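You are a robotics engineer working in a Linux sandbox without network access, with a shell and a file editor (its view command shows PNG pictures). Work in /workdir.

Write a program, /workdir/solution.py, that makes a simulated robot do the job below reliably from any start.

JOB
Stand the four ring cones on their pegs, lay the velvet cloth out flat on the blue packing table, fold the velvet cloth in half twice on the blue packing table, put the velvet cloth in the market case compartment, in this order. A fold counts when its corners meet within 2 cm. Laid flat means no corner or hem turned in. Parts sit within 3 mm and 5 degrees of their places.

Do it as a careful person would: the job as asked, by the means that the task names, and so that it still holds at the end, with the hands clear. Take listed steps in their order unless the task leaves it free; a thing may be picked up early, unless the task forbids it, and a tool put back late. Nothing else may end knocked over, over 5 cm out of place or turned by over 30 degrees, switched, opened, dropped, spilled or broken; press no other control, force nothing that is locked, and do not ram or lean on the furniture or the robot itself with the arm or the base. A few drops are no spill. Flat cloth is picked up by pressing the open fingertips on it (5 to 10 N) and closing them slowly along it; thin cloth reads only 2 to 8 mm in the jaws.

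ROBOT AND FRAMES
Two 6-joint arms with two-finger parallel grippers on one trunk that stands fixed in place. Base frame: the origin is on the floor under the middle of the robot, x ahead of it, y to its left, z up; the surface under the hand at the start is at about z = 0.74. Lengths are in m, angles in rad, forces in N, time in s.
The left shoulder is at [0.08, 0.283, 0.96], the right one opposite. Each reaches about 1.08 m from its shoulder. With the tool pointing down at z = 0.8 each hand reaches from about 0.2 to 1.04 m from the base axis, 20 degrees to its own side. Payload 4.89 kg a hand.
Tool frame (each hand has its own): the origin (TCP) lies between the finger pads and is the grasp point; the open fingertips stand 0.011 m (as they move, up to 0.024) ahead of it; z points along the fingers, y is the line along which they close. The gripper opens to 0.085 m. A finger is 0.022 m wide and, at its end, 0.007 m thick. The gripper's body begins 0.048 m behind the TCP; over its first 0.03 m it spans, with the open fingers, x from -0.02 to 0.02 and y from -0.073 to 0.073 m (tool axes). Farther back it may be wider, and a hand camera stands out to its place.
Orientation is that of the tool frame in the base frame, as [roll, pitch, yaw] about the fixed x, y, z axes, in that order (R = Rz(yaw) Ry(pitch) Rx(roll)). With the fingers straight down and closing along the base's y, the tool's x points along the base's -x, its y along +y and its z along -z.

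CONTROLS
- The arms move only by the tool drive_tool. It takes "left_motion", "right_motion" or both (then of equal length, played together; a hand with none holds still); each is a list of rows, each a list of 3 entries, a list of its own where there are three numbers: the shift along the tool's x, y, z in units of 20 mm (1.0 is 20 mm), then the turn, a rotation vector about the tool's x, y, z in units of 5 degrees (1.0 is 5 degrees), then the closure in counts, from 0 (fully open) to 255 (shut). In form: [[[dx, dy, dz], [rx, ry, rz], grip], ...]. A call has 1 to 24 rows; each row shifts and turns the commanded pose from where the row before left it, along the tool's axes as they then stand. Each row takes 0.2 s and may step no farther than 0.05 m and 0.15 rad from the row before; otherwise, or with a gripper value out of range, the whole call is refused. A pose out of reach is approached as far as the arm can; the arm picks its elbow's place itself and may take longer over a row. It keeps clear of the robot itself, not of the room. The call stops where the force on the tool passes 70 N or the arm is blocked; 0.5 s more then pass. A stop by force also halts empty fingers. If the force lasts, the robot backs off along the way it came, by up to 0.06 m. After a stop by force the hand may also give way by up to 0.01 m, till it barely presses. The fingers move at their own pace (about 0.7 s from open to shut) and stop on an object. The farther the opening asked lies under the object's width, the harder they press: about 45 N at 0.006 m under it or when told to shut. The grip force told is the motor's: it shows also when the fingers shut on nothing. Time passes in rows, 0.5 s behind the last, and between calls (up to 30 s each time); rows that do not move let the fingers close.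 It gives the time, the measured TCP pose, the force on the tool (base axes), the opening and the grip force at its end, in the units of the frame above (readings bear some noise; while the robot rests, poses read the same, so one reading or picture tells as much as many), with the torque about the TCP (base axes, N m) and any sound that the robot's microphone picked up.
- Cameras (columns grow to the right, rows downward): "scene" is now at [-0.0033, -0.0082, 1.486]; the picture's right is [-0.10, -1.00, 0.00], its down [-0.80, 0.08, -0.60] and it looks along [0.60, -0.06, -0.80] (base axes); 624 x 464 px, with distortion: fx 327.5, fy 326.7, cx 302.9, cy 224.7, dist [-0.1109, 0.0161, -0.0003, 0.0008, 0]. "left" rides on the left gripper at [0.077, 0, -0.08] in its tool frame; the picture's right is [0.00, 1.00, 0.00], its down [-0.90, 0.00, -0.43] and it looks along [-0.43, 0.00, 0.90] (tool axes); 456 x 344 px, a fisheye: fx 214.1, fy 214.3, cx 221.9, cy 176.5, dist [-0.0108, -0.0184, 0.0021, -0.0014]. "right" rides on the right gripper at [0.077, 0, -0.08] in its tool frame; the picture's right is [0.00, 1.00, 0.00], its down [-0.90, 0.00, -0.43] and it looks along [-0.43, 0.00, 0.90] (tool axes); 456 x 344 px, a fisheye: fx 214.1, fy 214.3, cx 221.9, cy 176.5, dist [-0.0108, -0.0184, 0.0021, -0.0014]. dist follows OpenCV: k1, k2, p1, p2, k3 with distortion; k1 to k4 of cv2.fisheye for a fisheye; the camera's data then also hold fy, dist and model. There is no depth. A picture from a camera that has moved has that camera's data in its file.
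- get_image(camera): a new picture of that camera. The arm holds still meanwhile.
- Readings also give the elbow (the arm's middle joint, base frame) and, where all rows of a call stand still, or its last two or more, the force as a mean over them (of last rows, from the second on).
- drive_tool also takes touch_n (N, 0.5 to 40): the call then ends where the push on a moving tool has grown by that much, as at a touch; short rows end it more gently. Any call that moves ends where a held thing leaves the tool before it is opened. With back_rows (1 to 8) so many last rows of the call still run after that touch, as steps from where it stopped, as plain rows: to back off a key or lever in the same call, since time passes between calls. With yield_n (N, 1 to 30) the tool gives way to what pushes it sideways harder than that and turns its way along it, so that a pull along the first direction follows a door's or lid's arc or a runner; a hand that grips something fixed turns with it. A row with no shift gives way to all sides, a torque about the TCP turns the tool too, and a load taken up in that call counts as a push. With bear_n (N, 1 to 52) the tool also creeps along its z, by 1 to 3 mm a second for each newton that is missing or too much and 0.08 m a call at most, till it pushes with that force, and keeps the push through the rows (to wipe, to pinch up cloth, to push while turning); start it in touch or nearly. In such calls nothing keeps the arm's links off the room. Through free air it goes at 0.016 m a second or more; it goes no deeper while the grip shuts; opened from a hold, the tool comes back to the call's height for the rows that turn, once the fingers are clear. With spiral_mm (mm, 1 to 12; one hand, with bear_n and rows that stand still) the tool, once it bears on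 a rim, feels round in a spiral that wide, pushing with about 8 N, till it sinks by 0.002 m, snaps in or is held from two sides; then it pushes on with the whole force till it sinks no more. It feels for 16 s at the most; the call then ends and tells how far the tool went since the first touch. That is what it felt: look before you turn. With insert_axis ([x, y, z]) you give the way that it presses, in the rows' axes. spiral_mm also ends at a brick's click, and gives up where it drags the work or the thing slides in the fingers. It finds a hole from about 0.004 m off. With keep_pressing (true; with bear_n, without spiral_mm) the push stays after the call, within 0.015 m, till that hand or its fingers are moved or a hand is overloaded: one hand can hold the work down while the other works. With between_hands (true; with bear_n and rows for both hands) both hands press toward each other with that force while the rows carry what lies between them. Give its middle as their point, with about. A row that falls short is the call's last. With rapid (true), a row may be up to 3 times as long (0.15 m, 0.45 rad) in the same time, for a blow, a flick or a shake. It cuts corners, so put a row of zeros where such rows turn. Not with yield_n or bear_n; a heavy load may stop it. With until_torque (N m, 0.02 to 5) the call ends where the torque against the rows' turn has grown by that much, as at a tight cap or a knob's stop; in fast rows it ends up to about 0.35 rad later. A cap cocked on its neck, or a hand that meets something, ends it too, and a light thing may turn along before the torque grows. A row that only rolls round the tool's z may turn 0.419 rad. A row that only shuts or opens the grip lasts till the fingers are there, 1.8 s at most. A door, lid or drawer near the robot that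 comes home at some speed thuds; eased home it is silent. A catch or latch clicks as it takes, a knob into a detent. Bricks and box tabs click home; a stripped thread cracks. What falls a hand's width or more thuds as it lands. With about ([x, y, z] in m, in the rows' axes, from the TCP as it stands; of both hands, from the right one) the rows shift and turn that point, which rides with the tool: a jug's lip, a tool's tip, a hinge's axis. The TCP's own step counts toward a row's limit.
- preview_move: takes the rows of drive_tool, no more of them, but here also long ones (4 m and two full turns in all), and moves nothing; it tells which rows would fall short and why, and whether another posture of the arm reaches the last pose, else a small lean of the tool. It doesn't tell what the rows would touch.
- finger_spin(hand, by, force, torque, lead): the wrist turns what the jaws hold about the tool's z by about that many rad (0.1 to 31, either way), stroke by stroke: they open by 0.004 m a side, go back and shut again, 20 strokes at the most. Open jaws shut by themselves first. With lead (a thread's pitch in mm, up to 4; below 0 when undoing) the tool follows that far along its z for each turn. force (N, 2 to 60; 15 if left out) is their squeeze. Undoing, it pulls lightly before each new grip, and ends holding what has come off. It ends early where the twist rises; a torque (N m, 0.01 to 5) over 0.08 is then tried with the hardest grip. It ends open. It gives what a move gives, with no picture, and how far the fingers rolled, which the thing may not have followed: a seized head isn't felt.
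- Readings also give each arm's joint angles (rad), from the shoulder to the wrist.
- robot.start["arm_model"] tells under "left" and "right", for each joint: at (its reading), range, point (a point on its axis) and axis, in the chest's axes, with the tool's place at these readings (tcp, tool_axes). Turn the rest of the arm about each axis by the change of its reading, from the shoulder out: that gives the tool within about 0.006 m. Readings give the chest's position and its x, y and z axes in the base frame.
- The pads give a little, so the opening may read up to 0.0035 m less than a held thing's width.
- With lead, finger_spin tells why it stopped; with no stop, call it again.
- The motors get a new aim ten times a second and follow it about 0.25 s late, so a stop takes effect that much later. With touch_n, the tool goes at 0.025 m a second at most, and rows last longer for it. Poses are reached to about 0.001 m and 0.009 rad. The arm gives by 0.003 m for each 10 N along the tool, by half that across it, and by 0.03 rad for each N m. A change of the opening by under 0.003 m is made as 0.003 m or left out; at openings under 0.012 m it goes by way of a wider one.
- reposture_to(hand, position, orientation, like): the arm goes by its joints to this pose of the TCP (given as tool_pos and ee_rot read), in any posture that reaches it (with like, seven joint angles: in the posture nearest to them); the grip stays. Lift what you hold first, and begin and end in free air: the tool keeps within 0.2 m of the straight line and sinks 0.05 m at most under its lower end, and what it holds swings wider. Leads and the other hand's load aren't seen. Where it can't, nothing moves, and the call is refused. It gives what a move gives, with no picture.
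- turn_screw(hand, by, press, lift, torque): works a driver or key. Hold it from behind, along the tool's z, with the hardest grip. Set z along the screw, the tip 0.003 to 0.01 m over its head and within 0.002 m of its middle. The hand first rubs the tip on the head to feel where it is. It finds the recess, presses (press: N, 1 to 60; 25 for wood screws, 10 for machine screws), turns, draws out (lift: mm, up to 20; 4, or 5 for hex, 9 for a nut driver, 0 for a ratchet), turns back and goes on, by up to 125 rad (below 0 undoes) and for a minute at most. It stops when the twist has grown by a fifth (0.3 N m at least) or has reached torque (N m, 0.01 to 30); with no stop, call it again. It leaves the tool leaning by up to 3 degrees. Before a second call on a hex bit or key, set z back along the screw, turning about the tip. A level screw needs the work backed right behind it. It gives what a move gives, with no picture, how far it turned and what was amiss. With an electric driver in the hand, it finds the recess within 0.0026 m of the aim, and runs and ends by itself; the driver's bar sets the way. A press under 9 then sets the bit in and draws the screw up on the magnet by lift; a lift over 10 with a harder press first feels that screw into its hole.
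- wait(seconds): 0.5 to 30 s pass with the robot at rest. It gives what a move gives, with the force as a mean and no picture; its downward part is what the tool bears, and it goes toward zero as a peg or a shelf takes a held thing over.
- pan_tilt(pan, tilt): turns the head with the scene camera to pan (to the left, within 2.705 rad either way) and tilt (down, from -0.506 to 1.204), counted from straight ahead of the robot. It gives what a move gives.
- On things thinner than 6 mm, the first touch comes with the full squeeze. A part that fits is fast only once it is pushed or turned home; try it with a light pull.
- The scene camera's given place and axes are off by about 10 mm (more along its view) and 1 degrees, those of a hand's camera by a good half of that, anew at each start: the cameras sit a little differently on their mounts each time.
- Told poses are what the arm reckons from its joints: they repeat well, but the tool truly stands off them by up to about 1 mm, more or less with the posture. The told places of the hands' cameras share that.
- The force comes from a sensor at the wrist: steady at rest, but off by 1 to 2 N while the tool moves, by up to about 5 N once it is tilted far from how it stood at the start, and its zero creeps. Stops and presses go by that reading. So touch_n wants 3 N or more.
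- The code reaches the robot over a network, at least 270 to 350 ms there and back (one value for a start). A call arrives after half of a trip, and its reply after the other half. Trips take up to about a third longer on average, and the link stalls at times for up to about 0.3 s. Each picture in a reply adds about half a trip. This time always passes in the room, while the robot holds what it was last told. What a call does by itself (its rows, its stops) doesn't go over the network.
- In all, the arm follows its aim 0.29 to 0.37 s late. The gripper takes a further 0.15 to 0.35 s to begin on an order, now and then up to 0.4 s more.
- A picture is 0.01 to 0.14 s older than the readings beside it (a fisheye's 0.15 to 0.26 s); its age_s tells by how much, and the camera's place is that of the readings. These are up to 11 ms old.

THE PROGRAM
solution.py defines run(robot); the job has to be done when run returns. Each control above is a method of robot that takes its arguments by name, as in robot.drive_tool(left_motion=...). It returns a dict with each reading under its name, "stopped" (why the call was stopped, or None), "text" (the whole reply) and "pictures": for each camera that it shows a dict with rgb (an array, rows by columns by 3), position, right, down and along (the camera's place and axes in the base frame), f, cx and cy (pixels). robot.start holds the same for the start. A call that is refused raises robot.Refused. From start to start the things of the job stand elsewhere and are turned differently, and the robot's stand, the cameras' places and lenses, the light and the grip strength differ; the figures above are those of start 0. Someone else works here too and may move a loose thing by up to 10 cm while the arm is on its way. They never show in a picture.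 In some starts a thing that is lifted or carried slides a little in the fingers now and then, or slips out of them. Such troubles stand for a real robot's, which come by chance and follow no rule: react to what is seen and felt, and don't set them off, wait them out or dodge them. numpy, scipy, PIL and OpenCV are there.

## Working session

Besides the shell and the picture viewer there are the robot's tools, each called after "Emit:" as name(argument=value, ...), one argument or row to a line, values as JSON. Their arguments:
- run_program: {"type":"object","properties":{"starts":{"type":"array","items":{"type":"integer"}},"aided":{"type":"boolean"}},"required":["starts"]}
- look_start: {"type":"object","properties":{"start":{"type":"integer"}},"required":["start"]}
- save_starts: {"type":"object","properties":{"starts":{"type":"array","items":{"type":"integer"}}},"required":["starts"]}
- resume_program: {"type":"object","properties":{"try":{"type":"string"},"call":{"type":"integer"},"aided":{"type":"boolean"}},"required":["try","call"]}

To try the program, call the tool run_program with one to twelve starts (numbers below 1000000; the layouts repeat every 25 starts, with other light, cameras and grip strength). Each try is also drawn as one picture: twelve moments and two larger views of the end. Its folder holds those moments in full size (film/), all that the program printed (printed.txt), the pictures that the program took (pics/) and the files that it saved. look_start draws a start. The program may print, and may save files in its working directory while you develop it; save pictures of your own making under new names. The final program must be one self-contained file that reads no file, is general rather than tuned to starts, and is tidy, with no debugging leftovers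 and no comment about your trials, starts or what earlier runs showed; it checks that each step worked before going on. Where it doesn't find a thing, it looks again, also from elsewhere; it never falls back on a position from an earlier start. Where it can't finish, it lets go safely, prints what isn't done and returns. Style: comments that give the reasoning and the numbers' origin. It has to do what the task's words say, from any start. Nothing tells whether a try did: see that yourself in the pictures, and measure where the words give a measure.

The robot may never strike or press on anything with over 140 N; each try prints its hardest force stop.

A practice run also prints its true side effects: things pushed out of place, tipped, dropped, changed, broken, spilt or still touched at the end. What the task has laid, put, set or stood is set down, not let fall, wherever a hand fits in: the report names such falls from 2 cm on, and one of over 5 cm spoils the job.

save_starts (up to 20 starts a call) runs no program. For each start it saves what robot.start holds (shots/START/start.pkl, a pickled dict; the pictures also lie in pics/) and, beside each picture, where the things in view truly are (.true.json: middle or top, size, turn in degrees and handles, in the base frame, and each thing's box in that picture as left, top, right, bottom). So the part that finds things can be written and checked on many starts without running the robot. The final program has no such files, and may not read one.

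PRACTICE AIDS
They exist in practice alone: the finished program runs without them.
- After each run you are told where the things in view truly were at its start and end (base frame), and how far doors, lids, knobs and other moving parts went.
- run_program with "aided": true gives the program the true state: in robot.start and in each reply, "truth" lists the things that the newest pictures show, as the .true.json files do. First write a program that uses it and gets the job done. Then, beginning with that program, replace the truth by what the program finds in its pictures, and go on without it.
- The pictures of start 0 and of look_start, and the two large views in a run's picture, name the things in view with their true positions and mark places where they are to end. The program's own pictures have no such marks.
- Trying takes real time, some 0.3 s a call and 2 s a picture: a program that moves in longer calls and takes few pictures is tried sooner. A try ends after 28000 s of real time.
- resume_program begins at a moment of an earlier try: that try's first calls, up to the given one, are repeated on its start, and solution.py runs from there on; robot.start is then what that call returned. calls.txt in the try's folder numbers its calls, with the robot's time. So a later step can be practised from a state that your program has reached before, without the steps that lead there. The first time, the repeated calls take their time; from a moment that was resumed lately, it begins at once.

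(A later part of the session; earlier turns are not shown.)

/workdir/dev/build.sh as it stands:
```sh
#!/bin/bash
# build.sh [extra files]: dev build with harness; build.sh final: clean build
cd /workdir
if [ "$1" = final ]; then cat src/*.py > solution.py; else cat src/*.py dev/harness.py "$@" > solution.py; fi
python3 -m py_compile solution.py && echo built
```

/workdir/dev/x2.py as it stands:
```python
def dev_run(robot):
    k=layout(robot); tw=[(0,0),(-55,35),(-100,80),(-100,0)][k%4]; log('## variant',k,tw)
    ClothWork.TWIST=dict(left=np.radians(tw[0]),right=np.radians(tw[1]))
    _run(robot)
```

```bash
cd /workdir; cat src/b_see.py
```

```text
# ---------------------------------------------------------------- seeing
class View:
    """One picture of the left hand's fisheye, with the camera's place and the colours in it.

    Colours are taken relative to the table's blue in the same picture, which cancels exposure and
    colour cast. `red` and `blue` are then log(R/G) and log(B/G); they read 0 and 0 on the table,
    0.17 and -0.13 on the board, 0.22 and -0.25 on a cone, 0.49 and -0.52 on the case, and
    0.4 to 1 and -0.1 to 0.3 on the velvet."""

    def __init__(self, picture, hand, mount):
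        self.picture, self.hand = picture, hand
        self.place(mount)
        rgb = picture["rgb"].astype(np.float32)
        logs = np.log(cv2.GaussianBlur(rgb, (0, 0), 0.8) + 2)
        lit = cv2.GaussianBlur(rgb, (0, 0), 1.5).mean(2) > 30
        blueness = cv2.GaussianBlur(logs[..., 2] - logs[..., 0], (0, 0), 1.5)
        table = np.median(logs[lit & (blueness > np.percentile(blueness[lit], 92) - 0.15)], axis=0)
        logs -= table
        self.red, self.blue = logs[..., 0] - logs[..., 1], logs[..., 2] - logs[..., 1]
        self.bright = logs[..., 1]
        self.rgb = rgb / np.exp(table)
        self.open = self.unhidden(rgb)

    def place(self, mount):
        """mount: how far the camera sits off its told place (shift, rotation vector; own axes)."""
        told = np.column_stack([self.picture[axis] for axis in ("right", "down", "along")])
        self.eye = np.array(self.picture["position"]) + told @ mount[:3]
        self.axes = told @ turn(mount[3:])

    def unhidden(self, rgb):
        """The pixels inside the lens's circle that the hand itself doesn't cover."""
        count, parts = cv2.connectedComponents((cv2.GaussianBlur(rgb, (0, 0), 1.5).max(2) < 16).astype(np.uint8))
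        corners = parts[[0, 0, -1, -1], [0, -1, 0, -1]]
        hidden = np.isin(parts, corners[corners > 0]).astype(np.uint8)
        for middle, half in hand_boxes(self.hand.width)[:5]:
            outline = self.pixels(self.hand.p + (middle + half * BOX_CORNERS) @ self.hand.R.T)
            cv2.fillConvexPoly(hidden, cv2.convexHull(outline.astype(np.int32)), 1)
        return cv2.dilate(hidden, np.ones((13, 13), np.uint8)) == 0

    def pixels(self, points):
        c, k = self.picture, self.picture["dist"]
        x, y, z = np.moveaxis((points - self.eye) @ self.axes, -1, 0)
        r = np.hypot(x, y) + 1e-12
        t = np.minimum(np.arctan2(r, z), 1.5)       # the lens's polynomial folds back farther out
        scale = t * (1 + t**2 * (k[0] + t**2 * (k[1] + t**2 * (k[2] + t**2 * k[3])))) / r
        return np.stack([c["f"] * x * scale + c["cx"], c["fy"] * y * scale + c["cy"]], -1)

    def ground(self, pixels, z):
        """Where the rays of these pixels meet the level z."""
        c, k = self.picture, self.picture["dist"]
        a, b = (pixels[..., 0] - c["cx"]) / c["f"], (pixels[..., 1] - c["cy"]) / c["fy"]
        t = r = np.hypot(a, b) + 1e-12
        for _ in range(6):
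            t = np.minimum(r / (1 + t**2 * (k[0] + t**2 * (k[1] + t**2 * (k[2] + t**2 * k[3])))), 1.5)
        ray = np.stack([a / r * np.sin(t), b / r * np.sin(t), np.cos(t)], -1) @ self.axes.T
        return self.eye + ray * ((z - self.eye[2]) / np.minimum(ray[..., 2], -1e-3))[..., None]

    def read(self, field, pixels):
        return map_coordinates(field.astype(np.float32), [pixels[..., 1], pixels[..., 0]], order=1)

    def at(self, field, points):
        return self.read(field, self.pixels(points))

    def shows(self, table, margin):
        """The pixels whose rays end on the table, at least `margin` inside its blue field."""
        grid = np.stack(np.meshgrid(*map(np.arange, self.open.shape[::-1])), -1)
        return self.open & table.covers(self.ground(grid, TOP), margin)

    def is_table(self):
        paler = np.clip(self.bright, 0, 0.3) / 3        # the top's sheen washes its blue out
        return self.open & (np.abs(self.red) < 0.1 + paler) & (np.abs(self.blue) < 0.08 + paler / 2)

    def is_wood(self):
        return self.open & (self.red > 0.33) & (self.blue < -0.33)

    def is_velvet(self):
        return self.open & (self.red + self.blue > 0.22) & (self.red > 0.25)

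    def snap(self, field, points, outward, reach):
        """For points near an edge: the pixels where `field` falls most steeply on the way outward,
        and that way's direction in the picture."""
        start = self.pixels(points)
        along = self.pixels(points + np.cross(UP, outward) * 1e-3) - start
        normal = along[:, ::-1] * [1, -1] / np.linalg.norm(along, axis=1)[:, None]
        normal *= np.sign(np.sum(normal * (self.pixels(points + outward * 1e-3) - start), axis=1))[:, None]
        steps = np.arange(-reach - 3, reach + 3.01, 0.25)
        profile = self.read(field, start[:, None] + steps[:, None] * normal[:, None])
        slope = gaussian_filter1d(profile, 3.0, axis=1, order=1)
        offset = steps[12 + np.argmin(slope[:, 12:-12], axis=1)]
        return start + offset[:, None] * normal, normal


class Frame:
    """A level frame on the table: x along `heading`, y to its left."""

    def __init__(self, x, y, heading):
        self.origin, self.heading = np.array([x, y, 0.0]), heading
        self.x = level(heading)
        self.y = np.cross(UP, self.x)

    def point(self, x, y, z=TOP):
        x, y, z = (np.asarray(value, float)[..., None] for value in (x, y, z))
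        return self.origin + x * self.x + y * self.y + z * UP

    def local(self, points):
        return (np.asarray(points)[..., :2] - self.origin[:2]) @ np.array([self.x[:2], self.y[:2]]).T

    def values(self):
        return np.array([self.origin[0], self.origin[1], self.heading])


class Chart:
    """A square grid of points on a level plane, for looking at pictures as from straight above."""

    def __init__(self, frame, xs, ys, cell, z):
        self.frame, self.corner, self.cell, self.z = frame, np.array([xs[0], ys[0]]), cell, z
        self.points = frame.point(*np.meshgrid(np.arange(*xs, cell), np.arange(*ys, cell)), z)

    def place(self, cells):
        xy = self.corner + np.asarray(cells, float) * self.cell
        return self.frame.point(xy[..., 0], xy[..., 1], self.z)

    def largest(self, mask, trim, bridge=1):
        """Outline (in cells) of the largest patch, without what is thinner than `trim` cells."""
        mask = cv2.morphologyEx(mask.astype(np.uint8), cv2.MORPH_OPEN, np.ones((trim, trim)))
        mask = cv2.morphologyEx(mask, cv2.MORPH_CLOSE, np.ones((bridge, bridge)))
        outlines = cv2.findContours(mask, cv2.RETR_EXTERNAL, cv2.CHAIN_APPROX_NONE)[0]
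        return max(outlines, key=cv2.contourArea)[:, 0] if outlines else None

    def rectangle(self, outline):
        """The frame (x along the longer side), length and width of the tightest rectangle."""
        a, b, c, _ = self.place(cv2.boxPoints(cv2.minAreaRect(outline)))
        long, short = sorted([b - a, c - b], key=np.linalg.norm, reverse=True)
        return Frame(*(a + c)[:2] / 2, heading_of(long)), np.linalg.norm(long), np.linalg.norm(short)


class Table(Frame):
    """The origin is the blue field's corner nearest the robot. x runs along the front edge, away
    from the robot; the field lies at x > 0 and -DEPTH < y < 0, with the room's wall behind it."""
    DEPTH, LENGTH = 0.52, 1.3

    def chart(self, cell, z=TOP, margin=0.0, length=LENGTH):
        return Chart(self, (-margin, length + margin), (-self.DEPTH - margin, margin), cell, z)

    def covers(self, points, margin=0.0):
        x, y = np.moveaxis(self.local(points), -1, 0)
        return (x > margin) & (x < self.LENGTH - margin) & (y < -margin) & (y > margin - self.DEPTH)


def find_table(view):
    """A first idea of the table's frame: the corner of the blue field that is nearest the robot."""
    chart = Chart(Frame(0, 0, 0), (0.0, 1.6), (-0.9, 0.9), 0.004, TOP)
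    blue = view.is_table() & (view.red < 0.09)      # a white wall in daylight reads 0.15
    outline = chart.largest(view.at(blue, chart.points) > 0.5, 3, 9)
    if outline is None:
        return None
    points = chart.place(outline)

    def straightness(heading):      # the long edges gather many points in one line
        across = points @ level(heading + np.pi / 2)
        return np.sum(np.bincount(((across - across.min()) / 0.008).astype(int)).astype(float) ** 2)

    heading = max(np.radians(np.arange(-20, 110, 0.5)), key=straightness)
    frame = Frame(0, 0, heading)
    x, y = frame.local(points).T
    if np.ptp(y) < 0.8 * Table.DEPTH:
        return None
    return Table(*frame.point(x[y > y.max() - 0.8 * Table.DEPTH].min(), y.max())[:2], heading)


def fit_edges(views, samples, field, trusted, start, mount=None):
    """Move a frame (and, if given, the camera's mount) till its edges lie on those in the pictures.
    samples(view) gives edge points and outward directions in that frame; trusted(view, inside,
    outside) tells by the colours on both sides which edges are the ones sought.
    Returns the frame's values, the mount, and the number of edge points that agree within a pixel."""
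    values = np.array(start, float) if mount is None else np.r_[start, mount]
    prior = np.array([0.008] * 3 + [0.015] * 3)     # about the mounts' stated scatter

    def settle(values):
        if mount is not None:
            for view in views:
                view.place(values[3:])
        return Frame(*values[:3])

    def misses(values):
        frame = settle(values)
        return np.concatenate([np.sum((view.pixels(frame.point(*local.T)) - found) * normal, axis=1)
                               for view, local, found, normal in edges])

    for reach in (14, 8, 4, 2):
        frame, edges = settle(values), []
        for view in views:
            local, outward = samples(view, frame)
            outward = outward[:, :1] * frame.x + outward[:, 1:] * frame.y
            found, normal = view.snap(field(view), frame.point(*local.T), outward, reach)
            good = trusted(view, found - 3 * normal, found + 3 * normal)
            edges.append((view, local[good], found[good], normal[good]))
        if sum(len(edge[1]) for edge in edges) < 12:
            return values[:3], mount, 0
        values = least_squares(lambda v: np.r_[misses(v), v[3:] / prior[:len(v) - 3] * 0.3], values,
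                               loss="cauchy", f_scale=reach / 5, x_scale=0.01).x
    return values[:3], values[3:], int(np.sum(np.abs(misses(values)) < 1.0))


def warmth(view):
    """Red less blue is linear in the pixels, so a blurred edge stays in its place."""
    return view.rgb[..., 0] - view.rgb[..., 2]


def fit_table(views, table):
    """Fit the front edge and the near end, where the blue field meets its white edging."""
    along, across = np.linspace(0.03, 0.9, 60), np.linspace(0.03, Table.DEPTH - 0.03, 40)
    local = np.array([[x, 0.0, TOP] for x in along] + [[0.0, -y, TOP] for y in across])
    outward = np.array([[0.0, 1.0]] * len(along) + [[-1.0, 0.0]] * len(across))

    def trusted(view, inside, outside):
        return (view.read(view.is_table(), inside) > 0.9) & (view.read(view.bright, outside) > 0.15)

    values, _, agree = fit_edges(views, lambda view, frame: (local, outward), lambda view: -view.rgb[..., 0],
                                 trusted, table.values())
    return Table(*values) if agree >= 40 else None


def find_case(view, table, heading=None):
    """A first idea of the case's frame, x toward the pegs; `heading` is how it was last seen."""
    chart = table.chart(0.002, TOP + CASE_HEIGHT)
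    wood = view.is_wood() & view.shows(table, -RIM)        # the floor is wooden too
    outline = chart.largest(view.at(wood, chart.points) > 0.5, 3, 7)
    if outline is None:
        return None
    frame, length, width = chart.rectangle(outline)
    if abs(length - CASE_LENGTH) > 0.03 or abs(width - CASE_WIDTH) > 0.03:
        return None

    def divider(frame):         # its top is a bright line with shade on both sides
        grid = np.meshgrid(DIVIDER_X + np.arange(-0.024, 0.024, 0.001), np.linspace(-0.08, 0.08, 30))
        profile = view.at(view.bright, frame.point(*grid, TOP + CASE_HEIGHT)).mean(0)
        return np.max(profile[8:-8] - (profile[:-16] + profile[16:]) / 2)

    both = [frame, Frame(*frame.origin[:2], wrap(frame.heading + np.pi))]
    return max(both, key=divider if heading is None else lambda f: np.cos(f.heading - heading))


def fit_case(views, case, mount=None):
    """Fit the case's outline against the blue table; returns its frame (or None) and the mount."""
    def samples(view, frame):
        half, eye = np.array([CASE_LENGTH, CASE_WIDTH]) / 2, frame.local(view.eye)
        local, outward = [], []
        for out in np.array([[1.0, 0.0], [0.0, 1.0], [-1.0, 0.0], [0.0, -1.0]]):
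            # Seen from outside a wall, the outline is that wall's foot; else it is its top.
            z = TOP if eye @ out > half @ np.abs(out) else TOP + CASE_HEIGHT
            for share in np.linspace(-0.92, 0.92, 30):
                local.append([*(out + share * out[::-1]) * half, z])
                outward.append(out)
        return np.array(local), np.array(outward)

    def trusted(view, inside, outside):
        return (view.read(view.is_wood(), inside) > 0.5) & (view.read(view.open & (view.red < 0.15), outside) > 0.5)

    values, mount, agree = fit_edges(views, samples, warmth, trusted, case.values(), mount)
    return Frame(*values) if agree >= 35 * len(views) else None, mount


def peg_places(case):
    """The feet of the four pegs, the one nearest the table's front edge first."""
    return case.point(PEG_X, PEG_PITCH * np.array([1.5, 0.5, -0.5, -1.5]), TOP + WALL)


def find_board(view, table):
    chart = table.chart(0.002, TOP + BOARD_HEIGHT, -0.02)
    grey = view.open & (np.hypot(view.red - 0.17, view.blue + 0.13) < 0.09) & (view.bright < 0.1)
    outline = chart.largest(view.at(grey, chart.points) > 0.5, 9)
    if outline is None:
        return None
    frame, length, width = chart.rectangle(outline)
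    if abs(length - BOARD_LENGTH) > 0.03 or abs(width - BOARD_WIDTH) > 0.02:
        return None
    return frame if frame.x @ table.x > 0 else Frame(*frame.origin[:2], wrap(frame.heading + np.pi))


Cone = namedtuple("Cone", "foot axis")


def cone_circles(cone):
    side = unit(np.cross(cone.axis, [1.0, 0.0, 0.0] if abs(cone.axis[2]) > 0.9 else UP))
    angles = np.linspace(0, 2 * np.pi, 20, endpoint=False)[:, None]
    ring = np.cos(angles) * side + np.sin(angles) * np.cross(cone.axis, side)
    return cone.foot + CONE_PROFILE[:, :1, None] * cone.axis + CONE_PROFILE[:, 1:, None] * ring


class ConeFinder:
    """Fits the cones' outline, in any attitude, to the ivory patches of one or more pictures."""
    ZOOM = 3        # outlines are drawn this much finer than the pixels

    def __init__(self, views, table):
        self.views, self.table, self.votes = views, table, []
        for view in views:
            # Ivory is yellower than the board and the table's sheen, and less red than the wood.
            ivory = (np.clip((-0.15 - view.blue) / 0.06, 0, 1) * np.clip((0.41 - view.red) / 0.08, 0, 1)
                     * np.clip((view.red - 0.05) / 0.1, 0, 1))
            gold = (view.blue < -0.4) & (view.red - 0.2 < -0.3 * view.blue)
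            # The table's edging and the wall are ivory as well, so only the blue field votes.
            vote = ((2 * ivory - 1) * (view.shows(table, 0.008) & ~gold)).astype(np.float32)
            self.votes.append(cv2.resize(vote, None, fx=self.ZOOM, fy=self.ZOOM, interpolation=cv2.INTER_LINEAR))

    def outline(self, view, vote, cone):
        """The part of the votes round the cone's outline, and that outline as a mask on it."""
        circles = (view.pixels(cone_circles(cone)) + 0.5) * self.ZOOM - 0.5
        low = np.clip(circles.min((0, 1)).astype(int), 0, None)
        high = np.clip(circles.max((0, 1)).astype(int) + 2, 0, None)
        patch = vote[low[1]:high[1], low[0]:high[0]]
        mask = np.zeros(patch.shape, np.uint8)
        if mask.size:
            for pair in zip(circles, circles[1:]):
                cv2.fillConvexPoly(mask, cv2.convexHull(((np.vstack(pair) - low) * 16).astype(np.int32)), 1, shift=4)
        return patch, mask > 0

    def support(self, cone):
        """Mean vote inside the outlines, and the ivory that they cover (cm2 in a picture)."""
        total = area = covered = 0.0
        for view, vote in zip(self.views, self.votes):
            patch, mask = self.outline(view, vote, cone)
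            total, area = total + patch[mask].sum(), area + np.count_nonzero(patch[mask])
            covered += patch[mask].sum() * (100 * (view.eye[2] - TOP) / view.picture["f"] / self.ZOOM) ** 2
        return total / max(area, 1), covered / len(self.views)

    def refine(self, make, start, steps):
        def cost(x):
            cone = make(start + x * steps)
            sunk = max(0.0, TOP - cone_circles(cone)[..., 2].min())
            return 500 * sunk - self.support(cone)[1]

        simplex = np.vstack([np.zeros(len(steps)), np.eye(len(steps))])
        best = minimize(cost, simplex[0], method="Nelder-Mead",
                        options=dict(initial_simplex=simplex, xatol=0.03, fatol=0.01)).x
        return make(start + best * steps)

    def upright(self, foot):
        return self.refine(lambda v: Cone(at_height(v, foot[2]), UP), foot[:2], np.full(2, 0.004))

    def free(self, cone):
        """Refit in all five freedoms, turning about the middle of the thick part."""
        def make(v):
            axis = unit(cone.axis + v[3] * side + v[4] * np.cross(cone.axis, side))
            return Cone(v[:3] - 0.02 * axis, axis)

        side = unit(cone_circles(cone)[0, 0] - cone.foot)
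        return self.refine(make, np.r_[cone.foot + 0.02 * cone.axis, 0, 0], np.array([0.004] * 3 + [0.2] * 2))

    def claim(self, cone):
        for view, vote in zip(self.views, self.votes):
            patch, mask = self.outline(view, vote, cone)
            if mask.size:
                patch[cv2.dilate(mask.astype(np.uint8), np.ones((9, 9))) > 0] = 0

    def stands_on(self, foot):
        """Board and case floor are equally high; the bare table shows as blue round the foot."""
        ring = foot + 0.023 * np.array([level(a) for a in np.linspace(0, 2 * np.pi, 24, endpoint=False)])
        blue = np.mean([view.at(view.is_table(), ring) for view in self.views])
        return TOP if blue > 0.3 else TOP + BOARD_HEIGHT

    def seated(self, peg):
        cone = self.upright(peg)
        if np.linalg.norm(cone.foot - peg) > 0.003 or self.support(cone)[0] < 0.55:
            return False
        self.claim(cone)
        return True

    def loose(self, most):
        """Up to `most` cones that aren't claimed yet, starting from the thickest ivory patches."""
        cones = []
        for view, vote in zip(self.views, self.votes):
            tried = np.ones(vote.shape, np.uint8)
            for _ in range(most + 4):
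                depth = cv2.distanceTransform((vote > 0).astype(np.uint8) * tried, cv2.DIST_L2, 3)
                _, thickness, _, pixel = cv2.minMaxLoc(depth)
                if len(cones) == most or thickness < 3 * self.ZOOM:
                    break
                cv2.circle(tried, pixel, int(1.5 * thickness), 0, -1)
                middle = view.ground(np.array(pixel) / self.ZOOM, TOP + 0.02)
                guesses = [Cone(middle - 0.018 * level(a), level(a)) for a in np.radians(np.arange(0, 360, 20))]
                standing = self.upright(at_height(middle, TOP + BOARD_HEIGHT))
                standing = self.upright(at_height(standing.foot, self.stands_on(standing.foot)))
                tipped = self.free(max(guesses, key=lambda guess: self.support(guess)[1]))
                tipped = max(self.free(tipped), self.free(standing), key=lambda fit: self.support(fit)[1])
                # With its three more freedoms the free fit always does a little better, and a cone
                # that leans by less than 25 degrees rights itself.
                fallen = tipped.axis[2] < 0.85 and 0.88 * self.support(tipped)[1] > self.support(standing)[1]
                cone = tipped if fallen else standing
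                mean, covered = self.support(cone)
                if mean > 0.5 and covered > 3:      # from straight above a cone covers 7 cm2
                    cones.append(cone)
                    self.claim(cone)
        return cones


Corner = namedtuple("Corner", "point inward angle")


class Cloth:
    """The cloth's outline: points about 1 mm apart that run anticlockwise."""

    def __init__(self, points):
        lengths = np.r_[0, np.cumsum(np.linalg.norm(np.diff(points, axis=0), axis=1))]
        even = np.stack([np.interp(np.arange(0, lengths[-1], 0.001), lengths, axis) for axis in points.T], 1)
        even = gaussian_filter1d(even, 1.5, axis=0, mode="wrap")
        area = np.sum(np.cross(even, np.roll(even, -1, axis=0))[:, 2]) / 2
        self.points, self.area = even if area > 0 else even[::-1], abs(area)
        self.middle = (even.min(0) + even.max(0)) / 2
        along = np.roll(self.points, -4, axis=0) - np.roll(self.points, 4, axis=0)
        self.outward = np.cross(along, UP) / np.linalg.norm(along, axis=1)[:, None]

    def depth(self, point):
        """How far a point lies inside the outline."""
        return cv2.pointPolygonTest(self.points[:, :2].astype(np.float32), (float(point[0]), float(point[1])), True)

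    def corners(self):
        """The places where the outline turns outward sharply, judged over 18 mm on either side."""
        ahead, behind = (np.roll(self.points, shift, axis=0) - self.points for shift in (-18, 18))
        angles = np.arctan2(np.cross(ahead, behind)[:, 2], np.sum(ahead * behind, axis=1)) % (2 * np.pi)
        sharpest = np.all([angles <= np.roll(angles, shift) for shift in range(-15, 16)], axis=0)
        return [Corner(self.points[i], unit(unit(ahead[i]) + unit(behind[i])), angles[i])
                for i in np.nonzero(sharpest & (angles < np.radians(140)))[0]]

    def quadrangle(self):
        """The points where the lines of the four sides cross, anticlockwise."""
        box = cv2.boxPoints(cv2.minAreaRect(self.points[:, :2].astype(np.float32))).astype(float)
        box = box[np.argsort([heading_of(corner - box.mean(0)) for corner in box])]
        lines = []
        for a, b in zip(box, np.roll(box, -1, axis=0)):
            along = unit(b - a)
            share = (self.points[:, :2] - a) @ along / np.linalg.norm(b - a)
            facing = self.outward[:, :2] @ [along[1], -along[0]] > 0.7
            side = self.points[facing & (np.abs(share - 0.5) < 0.42), :2]
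            if len(side) < 5:
                side = np.array([a, b])
            dx, dy, x, y = cv2.fitLine(side.astype(np.float32), cv2.DIST_L1, 0, 1e-4, 1e-3).ravel()
            lines.append([dy, -dx, dx * y - dy * x])
        crossings = np.cross(np.roll(lines, 1, axis=0), lines)
        return np.c_[crossings[:, :2] / crossings[:, 2:], np.full(4, self.points[0, 2])]

    def hems(self, direction):
        """The quadrangle's corners, beginning with the right one of the side that faces `direction`."""
        corners = self.quadrangle()
        return np.roll(corners, -np.argmax((corners + np.roll(corners, -1, axis=0)) @ direction), axis=0)

    def shortfalls(self, length, width):
        """Lay a rectangle over the outline, its length along the outline's longer side. Returns
        points round that rectangle, the way outward at each, and how far the cloth stays behind."""
        def outside(values):
            beyond = np.abs(Frame(*values).local(self.points)) - half
            return np.linalg.norm(np.maximum(beyond, 0), axis=1) + np.minimum(beyond.max(1), 0)

        def misfit(values):     # cloth may be missing inside the rectangle, but can't lie outside it
            distance = outside(values)
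            return np.sum(np.where(distance > 0, 2 * distance, 0.004 * np.log1p(np.abs(distance) / 0.004)))

        half = np.array([length, width]) / 2
        a, b, c, _ = self.quadrangle()
        start = np.r_[self.middle[:2], heading_of(max(b - a, c - b, key=np.linalg.norm))]
        simplex = start + np.vstack([np.zeros(3), np.diag([0.01, 0.01, 0.05])])
        frame = Frame(*minimize(misfit, start, method="Nelder-Mead", options=dict(initial_simplex=simplex)).x)
        shares = np.array([[x, y] for x in np.linspace(-1, 1, 7) for y in np.linspace(-1, 1, 7) if max(abs(x), abs(y)) == 1])
        points = frame.point(*(shares * half).T)
        outward = [unit(np.fix(x) * frame.x + np.fix(y) * frame.y) for x, y in shares]
        return points, np.array(outward), np.array([-self.depth(point) for point in points])

    def agrees_with(self, view, near):
        """Whether the outline round the point `near` is still where a new picture shows it."""
        close = np.linalg.norm(self.points - near, axis=1) < 0.07
        inside, outside = (self.points[close] + self.outward[close] * way for way in (-0.008, 0.012))
        seen = (view.at(view.open, inside) > 0.9) & (view.at(view.open, outside) > 0.9)
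        same = (view.at(view.is_velvet(), inside) > 0.5) & (view.at(view.is_velvet(), outside) < 0.5)
        return np.count_nonzero(same & seen) >= 0.5 * np.count_nonzero(seen)


def find_cloth(view, table, z):
    """The cloth, as far as it is over the table, and whether the picture shows all of it."""
    chart = table.chart(0.001, z, RIM)
    outline = chart.largest(view.at(view.is_velvet(), chart.points) > 0.5, 4, 7)
    if outline is None or cv2.contourArea(outline) < 2000:      # mm2; a tight heap covers 10000
        return None, False
    cloth = Cloth(chart.place(outline))
    around = cloth.points + 0.006 * cloth.outward
    return cloth, bool(np.all(view.at(view.open, around[table.covers(around)]) > 0.5))
```

```bash
cd /workdir; cat src/c_job.py; cat dev/harness.py
```

```text
# ---------------------------------------------------------------- the job
class Bench:
    """What is known of the table and the case, and the moves that all steps share."""
    TRAVEL_Z = 0.95          # fingertips 0.1 above the cones' tips
    # Out of the left arm's way, over the right arm's own column and well off the wall.
    PARKED = Pose(np.array([0.28, -0.27, 1.05]), down(np.pi / 4), OPEN)

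    def __init__(self, robot):
        self.robot, self.arms = robot, Arms(robot)
        self.mount = np.zeros(6)
        self.table = self.case = None

    def travel(self, **goals):
        """Bring hands to their poses; all but a small step goes over what stands on the table."""
        here = {hand: self.arms.pose(hand) for hand in goals}
        ways = {hand: [goal] for hand, goal in goals.items()}
        if any(np.linalg.norm((goal.p - here[hand].p)[:2]) > 0.03 or goal.R[:, 0] @ here[hand].R[:, 0] < 0.9
               for hand, goal in goals.items()):
            for poses in (goals, here):
                if any(pose.p[2] < self.TRAVEL_Z for pose in poses.values()):
                    ways = {hand: [self.overhead(hand, poses[hand])] + way for hand, way in ways.items()}
        self.arms.move(ways, step=0.05)

    def overhead(self, hand, pose):
        """The pose at travelling height, drawn toward the shoulder as far as reach demands."""
        inward = unit(at_height(ARM_BASE[hand] - pose.p, 0))
        for back in np.arange(0, 0.2, 0.01):
            above = pose._replace(p=at_height(pose.p + back * inward, max(pose.p[2], self.TRAVEL_Z)))
            if reaches(hand, above):
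                break
        return above

    def park_right(self):
        self.travel(right=self.PARKED)

    def picture(self):
        hand = self.arms.pose("left")._replace(width=self.arms.opening("left"))
        return View(self.robot.get_image(camera="left")["pictures"]["left"], hand, self.mount)

    def look(self, eye, yaw, pitch=0.0, width=OPEN):
        """A picture from `eye`, straight down or pitched toward `yaw`. The hand hides what lies
        more than some 15 degrees toward `yaw`, so the eye belongs on that side of a thing."""
        inward = unit(at_height(ARM_BASE["left"] - eye, 0))
        for back in np.arange(0, 0.4, 0.01):
            for twist in (0.0, -0.2, -0.4):
                R = down(yaw + twist, pitch - CAMERA_PITCH)
                pose = Pose(eye + back * inward - R @ CAMERA_AT, R, width)
                if reaches("left", pose):
                    self.travel(left=pose)
                    return self.picture()
        raise Mishap("no place to look from")

    def look_from_front(self, x, y, height, width=OPEN):
        return self.look(self.table.point(x, y, TOP + height), self.table.heading + np.pi / 2, width=width)

    def set_up(self):
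        """Find the table and the case, and learn how the camera really sits on the hand."""
        self.park_right()
        # From 0.45 m up the fisheye takes in about 1.2 m of the room ahead of the robot.
        for x, y, yaw in ((0.55, 0.2, 2.3), (0.6, 0.1, -0.5), (0.45, 0.4, 1.5), (0.5, -0.05, 0.5)):
            view = self.look(np.array([x, y, TOP + 0.45]), yaw)
            self.table = find_table(view)
            case = self.table and find_case(view, self.table)
            if case and self.calibrate(view, case):
                return
        raise Unfinished("the table and the case weren't found")

    def calibrate(self, overview, case):
        """Views from opposite sides, near and far, upright and pitched tell a shift of the camera
        from a turn of it, and both from the case's own place."""
        views = [overview]
        for side, offset, height, pitch in ((np.pi / 2, 0.07, 0.25, 0.0), (0.0, -0.05, 0.22, CAMERA_PITCH),
                                            (-np.pi / 2, -0.03, 0.2, CAMERA_PITCH), (-np.pi / 2, 0.07, 0.3, 0.0)):
            yaw = case.heading + side
            views.append(self.look(case.point(0, 0, TOP + height) + offset * level(yaw), yaw, pitch))
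        case, mount = fit_case(views, case, np.zeros(6))
        if case is None:
            return False
        self.case, self.mount = case, mount
        self.table = fit_table(views, self.table)
        return self.table is not None

    def find_case_again(self, width=OPEN):
        """Measure the case anew, since it is loose; returns the picture."""
        x = self.table.local(self.case.origin)[0]
        for shift, height in ((0.03, 0.3), (0.0, 0.42), (-0.15, 0.42), (0.15, 0.42)):
            view = self.look_from_front(x + shift, -0.03, height, width)
            case = find_case(view, self.table, self.case.heading)
            case = case and fit_case([view], case)[0]
            if case:
                self.case = case
                return view
        raise Unfinished("the case wasn't found again")

    def seated_cones(self):
        return [Cone(peg, UP) for peg in peg_places(self.case)]

    def near_wall(self):
        """How far along the table the case begins."""
        return self.table.local(self.case.point(-CASE_LENGTH / 2, np.array([-1, 1]) * CASE_WIDTH / 2))[:, 0].min()

    def slide_case(self, goal):
        """Slide the case along the table till it begins at `goal`. Both open fingertips bear on its
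        end wall, from outside or from inside, and so keep it from turning."""
        for _ in range(4):
            shift = goal - self.near_wall()
            if abs(shift) < 0.008:
                return
            way = np.sign(shift) * self.table.x
            face = -CASE_LENGTH / 2 + (-FINGER_HALF_WIDTH if shift > 0 else WALL + FINGER_HALF_WIDTH)
            touch = self.case.point(face, 0, TOP + CASE_HEIGHT / 2 + TIP_OPEN)
            start, end = (Pose(touch + way * along, down(self.case.heading), OPEN) for along in (-0.012, abs(shift)))
            self.travel(left=raised(start, 0.045))
            if self.arms.move({"left": [start]}, step=0.01, touch_n=6) is None:
                self.arms.move({"left": [end]}, step=0.012)
                self.arms.move({"left": [end._replace(p=end.p - 0.01 * way)]})
                self.case = Frame(*(self.case.origin + abs(shift) * way)[:2], self.case.heading)
            self.find_case_again()
        raise Mishap("the case didn't slide to its place")

    def find_board(self):
        for x, y in ((0.4, -0.22), (0.25, -0.2), (0.55, -0.25)):
            board = find_board(self.look_from_front(x, y, 0.33), self.table)
            if board:
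                return board
        return None

    def slide_board(self, board, shift):
        """Take the board's near end by its edges and slide it; returns where it is then."""
        width = BOARD_WIDTH + 0.016
        grip = Pose(board.point(0.03 - BOARD_LENGTH / 2, 0, TOP + 0.001 + tip_length(BOARD_WIDTH)),
                    down(board.heading), width)
        self.travel(left=raised(grip, 0.03))
        if self.arms.move({"left": [grip]}, step=0.01, touch_n=5):
            raise Mishap("the fingers met something beside the board")
        self.arms.hold(["left"], SHUT)
        if abs(self.arms.opening("left") - BOARD_WIDTH) > 0.006:
            raise Mishap("the jaws didn't close on the board")
        self.arms.move({"left": [Pose(grip.p + shift, grip.R)]}, step=0.015)
        self.arms.hold(["left"], width)
        return Frame(*(board.origin + shift)[:2], board.heading)

    def obstacles(self, cones=()):
        """The case's walls, the given cones and the room's wall, as balls (x, y, z, radius)."""
        long, short = np.linspace(-0.137, 0.137, 56), np.linspace(-0.107, 0.107, 44)
        z = TOP + CASE_HEIGHT - WALL / 2
        walls = ([self.case.point(long, np.full(56, y), z) for y in (short[0], short[-1])]
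                 + [self.case.point(np.full(44, x), short, z) for x in (long[0], DIVIDER_X, long[-1])])
        balls = [np.c_[points, np.full(len(points), WALL / 2)] for points in walls]
        heights = np.linspace(0.008, CONE_HEIGHT - 0.004, 10)
        for cone in cones:
            balls.append(np.c_[cone.foot + heights[:, None] * cone.axis, np.interp(heights, *CONE_PROFILE.T) + 0.001])
        x, z = np.meshgrid(np.arange(0, 1.0, 0.04), TOP + np.arange(0, 0.4, 0.04))
        balls.append(np.c_[self.table.point(x.ravel(), -Table.DEPTH - 0.1, z.ravel()), np.full(x.size, 0.09)])
        return np.vstack(balls)

    def off_the_wall(self, hand, pose):
        """The right arm's forearm and elbow run 0.19 m outside its wrist, along the room's wall."""
        wrist = pose.p - TOOL_LENGTH * pose.R[:, 2]
        return hand == "left" or self.table.local(wrist)[1] > 0.19 - Table.DEPTH - RIM

    def free_hands(self):
        """After a mishap: open both hands where they are and draw them up."""
        def draw_up():
            self.arms.move({hand: [self.overhead(hand, self.arms.pose(hand))] for hand in HANDS})

        def let_go():
            self.arms.play({hand: [(np.zeros(3), np.zeros(3), max(0.046, min(OPEN, self.arms.opening(hand) + 0.012)))]
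                            for hand in HANDS})

        for action in (let_go, draw_up, self.park_right):
            for _ in range(3):      # a loss from the fingers stops the next call as well
                try:
                    action()
                    break
                except Mishap:
                    continue


class ConeWork:
    """Step one: the four cones onto the pegs."""
    GRIP_HEIGHT = 0.036      # pads on the thick part, and the tip just short of the palm
    APPROACH_WIDTH = 0.046   # 8 mm to spare on each side; the bay between its walls is 72 mm wide
    SLIDE = 0.022            # what a cone may slide down in the jaws and still be held

    def __init__(self, bench):
        self.bench, self.arms = bench, bench.arms

    def run(self):
        for _ in range(16):
            try:
                filled, empty, loose = self.survey()
                if not empty:
                    return
                standing = [cone for cone in loose if cone.axis[2] > 0.99]
                if standing:
                    self.put_on_peg(standing, empty[0], filled + loose)
                else:
                    self.stand_up(loose[0], filled + loose)
            except Mishap as mishap:
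                print("cones, trying again:", mishap)
                self.set_down()
                self.bench.free_hands()
        raise Unfinished("not all cones are on their pegs")

    def survey(self):
        """The cones that sit on pegs, the empty pegs, and the cones found elsewhere."""
        bench = self.bench
        views = [bench.find_case_again()]
        x = bench.table.local(bench.case.origin)[0]
        finder = ConeFinder(views, bench.table)
        pegs = peg_places(bench.case)
        seated = [finder.seated(peg) for peg in pegs]
        filled = [Cone(peg, UP) for peg, taken in zip(pegs, seated) if taken]
        empty = [peg for peg, taken in zip(pegs, seated) if not taken]
        if not empty:
            return filled, empty, []
        for places in ([(x, -0.3)], [(x - 0.25, -0.1), (x - 0.25, -0.3)], [(x + 0.3, -0.05), (x + 0.25, -0.25)]):
            views += [bench.look_from_front(*place, 0.3) for place in places]
            finder = ConeFinder(views[-2:], bench.table)
            for cone in filled:
                finder.claim(cone)
            loose = finder.loose(len(empty))
            if loose:
                return filled, empty, loose
        raise Mishap("a cone wasn't found")

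    def grips(self, cone, others):
        """Upright grips round a standing cone, each with the room it has on its way down."""
        obstacles = self.bench.obstacles([other for other in others if other is not cone])
        for yaw in np.radians(np.arange(0, 360, 10)):
            pose = Pose(cone.foot + UP * self.GRIP_HEIGHT, down(yaw), self.APPROACH_WIDTH)
            try:
                pose = leaning("left", pose.p + UP * 0.03, yaw, pose.width)._replace(p=pose.p)
            except Mishap:
                continue
            lean = np.arccos(min(1.0, -pose.R[2, 2]))
            # More than 12 mm of room is of no use; then prefer no lean and little turning.
            room = min(0.012, *(clearance(raised(pose, up), obstacles) for up in (0.0, 0.03)))
            yield room - 0.03 * lean + 0.001 * np.cos(yaw - self.bench.case.heading - np.pi / 2), pose

    def put_on_peg(self, standing, peg, cones):
        bench, arms = self.bench, self.arms
        # The cone next to the bay's end of the row leaves the others out of its way.
        cone = max(standing, key=lambda cone: cone.foot @ bench.case.x)
        others = [other for other in cones if other is not cone]
        grip = max(self.grips(cone, cones), key=lambda option: option[0], default=(0, None))[1]
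        if grip is None:
            raise Unfinished("a cone is out of reach")
        bench.travel(left=bench.overhead("left", grip))
        finder = ConeFinder([bench.picture()], bench.table)
        near = finder.upright(cone.foot)
        if np.linalg.norm(near.foot - cone.foot) > 0.01 or finder.support(near)[0] < 0.6:
            raise Mishap("the cone is no longer where it was")
        grip = grip._replace(p=near.foot + UP * self.GRIP_HEIGHT)
        self.take(grip, 0.07)

        # Low over the case's walls, so that a cone that slips has only a short fall.
        seat = self.seat_pose(peg, grip)
        before = Pose(seat.p - 0.06 * bench.case.x, seat.R)
        route = np.vstack([np.linspace(grip.p, before.p, 40), np.linspace(before.p, seat.p, 10)])
        near_others = any(np.linalg.norm((route - other.foot)[:, :2], axis=1).min() < 0.046 for other in others)
        over = CONE_HEIGHT + BOARD_HEIGHT if near_others else CASE_HEIGHT
        z = TOP + over + self.SLIDE + self.GRIP_HEIGHT
        arms.move({"left": [pose._replace(p=at_height(pose.p, z), width=None) for pose in (grip, before, seat)]
                   + [raised(seat, PEG_HEIGHT + self.SLIDE)]}, step=0.035)
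        self.seat(seat)
        arms.hold(["left"], self.APPROACH_WIDTH)
        arms.lift(["left"], 0.075, step=0.03)

    def take(self, grip, above):
        """Come down on a cone by feel, close, and make sure that its thick part is in the jaws."""
        self.arms.move({"left": [raised(grip, above)]})
        if self.arms.move({"left": [grip]}, step=0.01, touch_n=6):
            raise Mishap("the fingers met something beside the cone")
        self.arms.hold(["left"], SHUT)
        if abs(self.arms.opening("left") - 2 * CONE_RADIUS) > 0.004:
            raise Mishap("the jaws didn't close on a cone")

    def seat_pose(self, peg, grip):
        """Jaws across the bay, clear of the neighbours; turning only about the vertical keeps the
        cone upright."""
        yaw = attitude("left", grip)[2]
        options = [Pose(peg + UP * self.GRIP_HEIGHT, turn(UP * (self.bench.case.heading + side - yaw)) @ grip.R)
                   for side in (np.pi / 2, -np.pi / 2)]
        options = [pose for pose in options if reaches("left", raised(pose, 0.11))]
        if not options:
            raise Mishap("the peg is out of reach with this grip")
        return min(options, key=lambda pose: abs(attitude("left", pose)[2] - yaw))

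    def seat(self, seat):
        """Lower by feel, push gently so that the peg's point guides the cone, and only then feel
        round. A cone can only have slid down in the jaws, so at full depth it is on its peg."""
        def is_down():
            return self.arms.pose("left").p[2] < seat.p[2] + 0.006

        self.arms.move({"left": [raised(seat, -0.003)]}, step=0.005, touch_n=4)
        if not is_down():
            self.arms.hold(["left"], rows=12, bear_n=6)
        if not is_down():
            felt = self.arms.hold(["left"], rows=3, bear_n=8, spiral_mm=5)
            if not is_down() and "sank" not in (felt or ""):
                raise Mishap("the cone didn't find its peg")

    def set_down(self):
        """If a cone is still in the jaws, stand it in the empty compartment for a fresh grip."""
        bench, arms = self.bench, self.arms
        try:
            if abs(arms.opening("left") - 2 * CONE_RADIUS) > 0.004:
                return
            here = arms.pose("left")
            z = TOP + BOARD_HEIGHT + CONE_HEIGHT + self.SLIDE + self.GRIP_HEIGHT
            spot = Pose(bench.case.point(COMPARTMENT_X, 0, TOP + WALL + self.GRIP_HEIGHT), here.R)
            arms.move({"left": [Pose(at_height(p, z), here.R) for p in (here.p, spot.p)] + [raised(spot, 0.05)]})
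            arms.move({"left": [raised(spot, -0.008)]}, step=0.005, touch_n=4)
        except Mishap as mishap:
            print("cones, while setting one down:", mishap)

    def lying_grips(self, cone, obstacles):
        """Grips across a fallen cone that have room, each with the angle by which it leans over the
        cone's tip. The camera is on the tip's side, so it comes out on top when the cone is raised."""
        for lean in np.radians([35, 30, 25, 0, -20]):
            for flip in ([0.0] if lean > 0 else [0.0, np.pi]):
                toward = heading_of(-cone.axis)
                for along in (0.022, 0.028, 0.016):
                    p = cone.foot + along * cone.axis
                    R = down(toward + flip, lean, toward)
                    tip = tip_length(2 * CONE_RADIUS) * np.cos(lean) + FINGER_HALF_WIDTH * abs(np.sin(lean))
                    pose = Pose(p + UP * (tip + 0.002 - CONE_RADIUS), R, self.APPROACH_WIDTH)
                    if all(reaches("left", raised(pose, up)) for up in (0.0, 0.06)):
                        yield lean, min(clearance(raised(pose, up), obstacles) for up in (0.0, 0.02, 0.04)), pose

    def free_spots(self):
        """Bare places on the near part of the table."""
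        bench = self.bench
        spots = bench.table.point(*np.meshgrid(np.arange(0.07, 0.3, 0.02), np.arange(-0.4, -0.09, 0.03))).reshape(-1, 3)
        view = bench.look_from_front(0.2, -0.08, 0.33)
        rings = [r * level(a) for a in np.radians(np.arange(0, 360, 20)) for r in (0.02, 0.04, 0.06)]
        bare = view.at(view.is_table(), spots[:, None] + np.array(rings)).mean(1) > 0.97
        return spots[bare]

    def stand_up(self, cone, cones):
        """Take a fallen cone with the hand leaning over its tip, and turn it upright over a bare
        place. If there is no room to lean, only lay it down there, and take it anew."""
        bench, arms = self.bench, self.arms
        spots = self.free_spots()
        others = [other for other in cones if other is not cone]
        cone = self.look_closely(cone, others)
        obstacles = bench.obstacles(others)
        options = list(self.lying_grips(cone, obstacles))
        if not options:
            raise Unfinished("a fallen cone is out of reach")
        lean, _, grip = max(options, key=lambda option: min(option[1], 0.001) + 0.001 * option[0])
        # The last 8 degrees are left to the cone, which rights itself from 20.
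        rise = np.radians(82) - np.arcsin(cone.axis[2]) if lean > 0 else -np.arcsin(cone.axis[2])
        raise_tip = turn(unit(np.cross(cone.axis, UP)) * rise)
        best = None
        for spot in spots:
            for heading in np.radians(np.arange(0, 360, 15)):
                Q = turn(UP * (heading - heading_of(cone.axis))) @ raise_tip
                foot = spot + UP * (0.002 if lean > 0 else CONE_RADIUS) - (lean <= 0) * 0.03 * level(heading)
                pose = Pose(foot + Q @ (grip.p - cone.foot), Q @ grip.R, self.APPROACH_WIDTH)
                # Leaning across the arm's plane keeps the wrist's joints off the table; the hand
                # stays on the side away from the other arm.
                outward = level(azimuth("left", pose))
                score = (min(clearance(pose, obstacles), 0.02) - 0.02 * abs(level(heading) @ outward)
                         + (-0.01 if lean > 0 else 0.01) * level(heading) @ bench.table.x
                         - 0.03 * np.linalg.norm(bench.table.local(spot) - [0.12, -0.25]))
                if (best is None or score > best[0]) and reaches("left", pose) and reaches("left", raised(pose, 0.12)):
                    best = score, pose
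        if best is None:
            raise Unfinished("there is no room to stand a fallen cone up")
        place = best[1]._replace(width=None)
        bench.travel(left=bench.overhead("left", grip))
        self.take(grip, 0.05)
        z = TOP + BOARD_HEIGHT + CONE_HEIGHT + 0.05
        arms.move({"left": [Pose(at_height(grip.p, z), grip.R), Pose(at_height(place.p, z), place.R),
                            raised(place, 0.025)]}, step=0.035)
        arms.move({"left": [raised(place, -0.006)]}, step=0.005, touch_n=3)
        arms.hold(["left"], 0.06, rows=4)
        here = arms.pose("left")
        arms.move({"left": [Pose(here.p - 0.05 * here.R[:, 2] + 0.02 * UP, here.R)]}, step=0.02)

    def look_closely(self, cone, others):
        """A fallen cone's place from two near views; one alone can't tell its height."""
        x, y = self.bench.table.local(cone.foot + 0.03 * cone.axis)
        views = [self.bench.look_from_front(x + side, y + 0.02, 0.22) for side in (0.05, -0.05)]
        finder = ConeFinder(views, self.bench.table)
        for other in others:
            finder.claim(other)
        near = finder.free(finder.free(cone))
        if finder.support(near)[0] < 0.5:
            raise Mishap("the fallen cone is no longer where it was")
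        return near

# ---- dev harness
import pickle, time, builtins
np.set_printoptions(precision=4, suppress=True, linewidth=200)
class Spy:
    def __init__(s, robot): s.r=robot; s.start=robot.start; s.last=robot.start; s.Refused=robot.Refused; s.n=0; s.calls=0; s.T={}; s.note(robot.start)
    def note(s, r):
        T={}
        for t in r.get('truth') or []: T.setdefault(t['name'],[]).append(t)
        s.T.update(T)
    def get_image(s, **kw):
        r=s.r.get_image(**kw); s.calls+=1; s.note(r)
        pickle.dump((r['pictures'][kw['camera']],{k:v for k,v in r.items() if k!='pictures'},{k:v for k,v in s.last.items() if k!='pictures'},BENCH[0].mount if BENCH else None),open('p%02d.pkl'%s.n,'wb')); s.n+=1
        return r
    def drive_tool(s, **kw):
        s.last=r=s.r.drive_tool(**kw); s.calls+=1; s.note(r)
        extra=[l for l in r['text'].split('\n') if not l.startswith(('t:','left_','right_','chest','head','left joints','right joints'))]
        log('call',s.calls,'t',r['t'],{k:v for k,v in kw.items() if 'motion' not in k},*[(r[h+'_tool_pos'],r[h+'_opening'],r[h+'_finger_force'],r[h+'_ft_force']) for h in HANDS if h+'_motion' in kw],' | '.join(extra)[:300])
        o=_own()[0]
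        if o is not None and BENCH and BENCH[0].table: log('    own',s.calls,np.round(np.c_[BENCH[0].table.local(o),o[:,2]-TOP]*1000).astype(int).tolist(),'hands',[np.round(np.r_[BENCH[0].table.local(np.array(r[h+'_tool_pos'])),r[h+'_tool_pos'][2]-TOP]*1000).astype(int).tolist() for h in HANDS])
        return r
    def __getattr__(s,k): return getattr(s.r,k)
BENCH=[]; SPY=[]; LOG=open('log.txt','w')
def log(*a): builtins.print(*a,file=LOG,flush=True)
def print(*a): log('##',*a); builtins.print(*[str(x)[:110] for x in a])
def wrap_after(cls,name,fn):
    old=getattr(cls,name)
    def new(self,*a,**k):
        r=old(self,*a,**k)
        try: fn(self,r,*a)
        except Exception as e: log('hook',name,repr(e))
        return r
    setattr(cls,name,new)
wrap_after(Bench,'__init__',lambda s,r,*a:BENCH.append(s))
def _case(b,r,*a):
    t=SPY[0].T.get('market case'); log('## case',b.case.values(),'table',b.table.values(),'mount',b.mount,'pic',SPY[0].n)
    if t: log('## case err',(b.case.origin[:2]-t[0]['centre'][:2])*1000,round(np.degrees(wrap(b.case.heading-np.pi))-t[0]['yaw'],1))
wrap_after(Bench,'calibrate',_case); wrap_after(Bench,'find_case_again',_case)
def _cerr(c):
    t=SPY[0].T.get('ring cone')
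    if not t: return np.round(c.foot,3).tolist(),np.round(c.axis,2).tolist()
    m=c.foot+0.04*c.axis; q=min(t,key=lambda x:np.linalg.norm(m-x['centre'])); return np.round((m-q['centre'])*1000,1).tolist(),round(np.degrees(np.arccos(c.axis[2]))),q['tilt']
wrap_after(ConeWork,'survey',lambda s,r:log('## survey',len(r[0]),[_cerr(c) for c in r[2]],'pic',SPY[0].n))
wrap_after(ConeWork,'take',lambda s,r,g,*a:log('## take err',_cerr(Cone(g.p-UP*0.036,UP))))
wrap_after(ConeWork,'seat',lambda s,r,g:log('## seat err',(s.arms.pose('left').p-g.p)*1000))
def _own():
    t=SPY[0].T.get('velvet cloth')
    return (np.array(t[0]['own_corners']),t[0]) if t else (None,None)
def _cl(tag):
    def f(s,r,*a):
        o,t=_own(); extra=''
        if tag=='find':
            q=r.hems(s.table.y); extra='quad %s sides %s miss %.3f area %.4f pic %d'%(np.round(s.table.local(q)*1000).astype(int).tolist(),np.round(np.linalg.norm(np.roll(q,-1,0)-q,axis=1)*1000).astype(int).tolist(),r.shortfalls(*{1:(.295,.295),2:(.295,.1475),4:(.1475,.1475)}[a[0] if a else 1])[2].max(),r.area,SPY[0].n-1)
        if o is None: return log('##',tag,'call',SPY[0].calls,extra)
        q=np.round(np.c_[s.table.local(o),o[:,2]-TOP]*1000).astype(int)
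        log('##',tag,'call',SPY[0].calls,'own',q.tolist(),'open',t['lies_open'],'top',t['top_z'],extra)
    return f
for n in ('find','pinch','drape','draw_on','smooth','lay_flat','fold','stow'): wrap_after(ClothWork,n,_cl(n))
wrap_after(ClothWork,'free_corners',lambda s,r,*a:log('## corners',[[(np.round(s.table.local(c.point),3).tolist(),round(np.degrees(c.angle))) for c in p] for p in r[:3]]))
wrap_after(ClothWork,'corner_pinch',lambda s,r,h,*a:log('## pinch pose',h,r and (s.table.local(r.p),np.degrees(attitude(h,r)))))
wrap_after(Bench,'find_board',lambda s,r:log('## board',r and (s.table.local(r.origin),np.degrees(r.heading)),[(s.table.local(np.array(t['centre'])),t['yaw']+180) for t in SPY[0].T.get('grey cone board',[])],'pic',SPY[0].n-1))
wrap_after(ConeWork,'run',lambda s,r:log('## CONES DONE call',SPY[0].calls,'t',s.arms.now['t']))
def _scene(s,r,*a):
    SPY[0].get_image(camera='scene'); log('## spread',np.linalg.norm(s.pair()[1]),s.arms.force('left'),'pic',SPY[0].n-1)
wrap_after(ClothWork,'hanging',_cl('hanging')); wrap_after(ClothWork,'hanging',_scene)
def restore(robot,table,case,mount):
    b=Bench(robot); b.table=Table(*table); b.case=Frame(*case); b.mount=np.array(mount); w=ClothWork(b)
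    for h in HANDS:
        if robot.start[h+'_finger_force']>5: b.arms.width[h]=SHUT
    return b,b.arms,w
def own(tag=''):
    o,t=_own(); tb=BENCH[0].table; q=np.c_[tb.local(o),o[:,2]-TOP]; A=BENCH[0].arms
    log('##',tag,'call',SPY[0].calls,'own',np.round(q*1000).astype(int).tolist(),'top',t['top_z'],'hands',[np.round(np.r_[tb.local(A.pose(h).p),A.pose(h).p[2]-TOP,A.opening(h)]*1000,1).tolist() for h in HANDS],'pic',SPY[0].n); return o
def snap(*cams):
    for c in cams: SPY[0].get_image(camera=c)
STARTX= [[0.5, 0.3483], [0.5201, 0.4208], [0.6326, 0.3267], [0.5537, 0.418], [0.6131, 0.3561], [0.6057, 0.3905], [0.5781, 0.4381], [0.5116, 0.3038], [0.5292, 0.3723], [0.508, 0.3763], [0.66, 0.3613], [0.6521, 0.4642], [0.6572, 0.3939], [0.58, 0.3157], [0.5697, 0.4232], [0.552, 0.3899], [0.5781, 0.4671], [0.6484, 0.4307], [0.648, 0.4691], [0.6171, 0.4536], [0.5106, 0.3756], [0.5577, 0.3889], [0.4906, 0.2711], [0.62, 0.3717], [0.522, 0.4187]]
def layout(robot): return int(np.argmin(np.abs(np.array(STARTX)-robot.start['left_tool_pos'][:2]).sum(1)))
_run=run
def run(robot):
    import traceback
    SPY.append(Spy(robot)); t0=time.time()
    try: (globals().get('dev_run') or _run)(SPY[0])
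    except Exception as e: log('## CRASH',traceback.format_exc()); builtins.print('CRASH',repr(e)[:80])
    finally: log('## real',round(time.time()-t0),'t',SPY[0].last['t'])
```

```bash
cd /workdir; dev/build.sh dev/x2.py
```

```text
built
```

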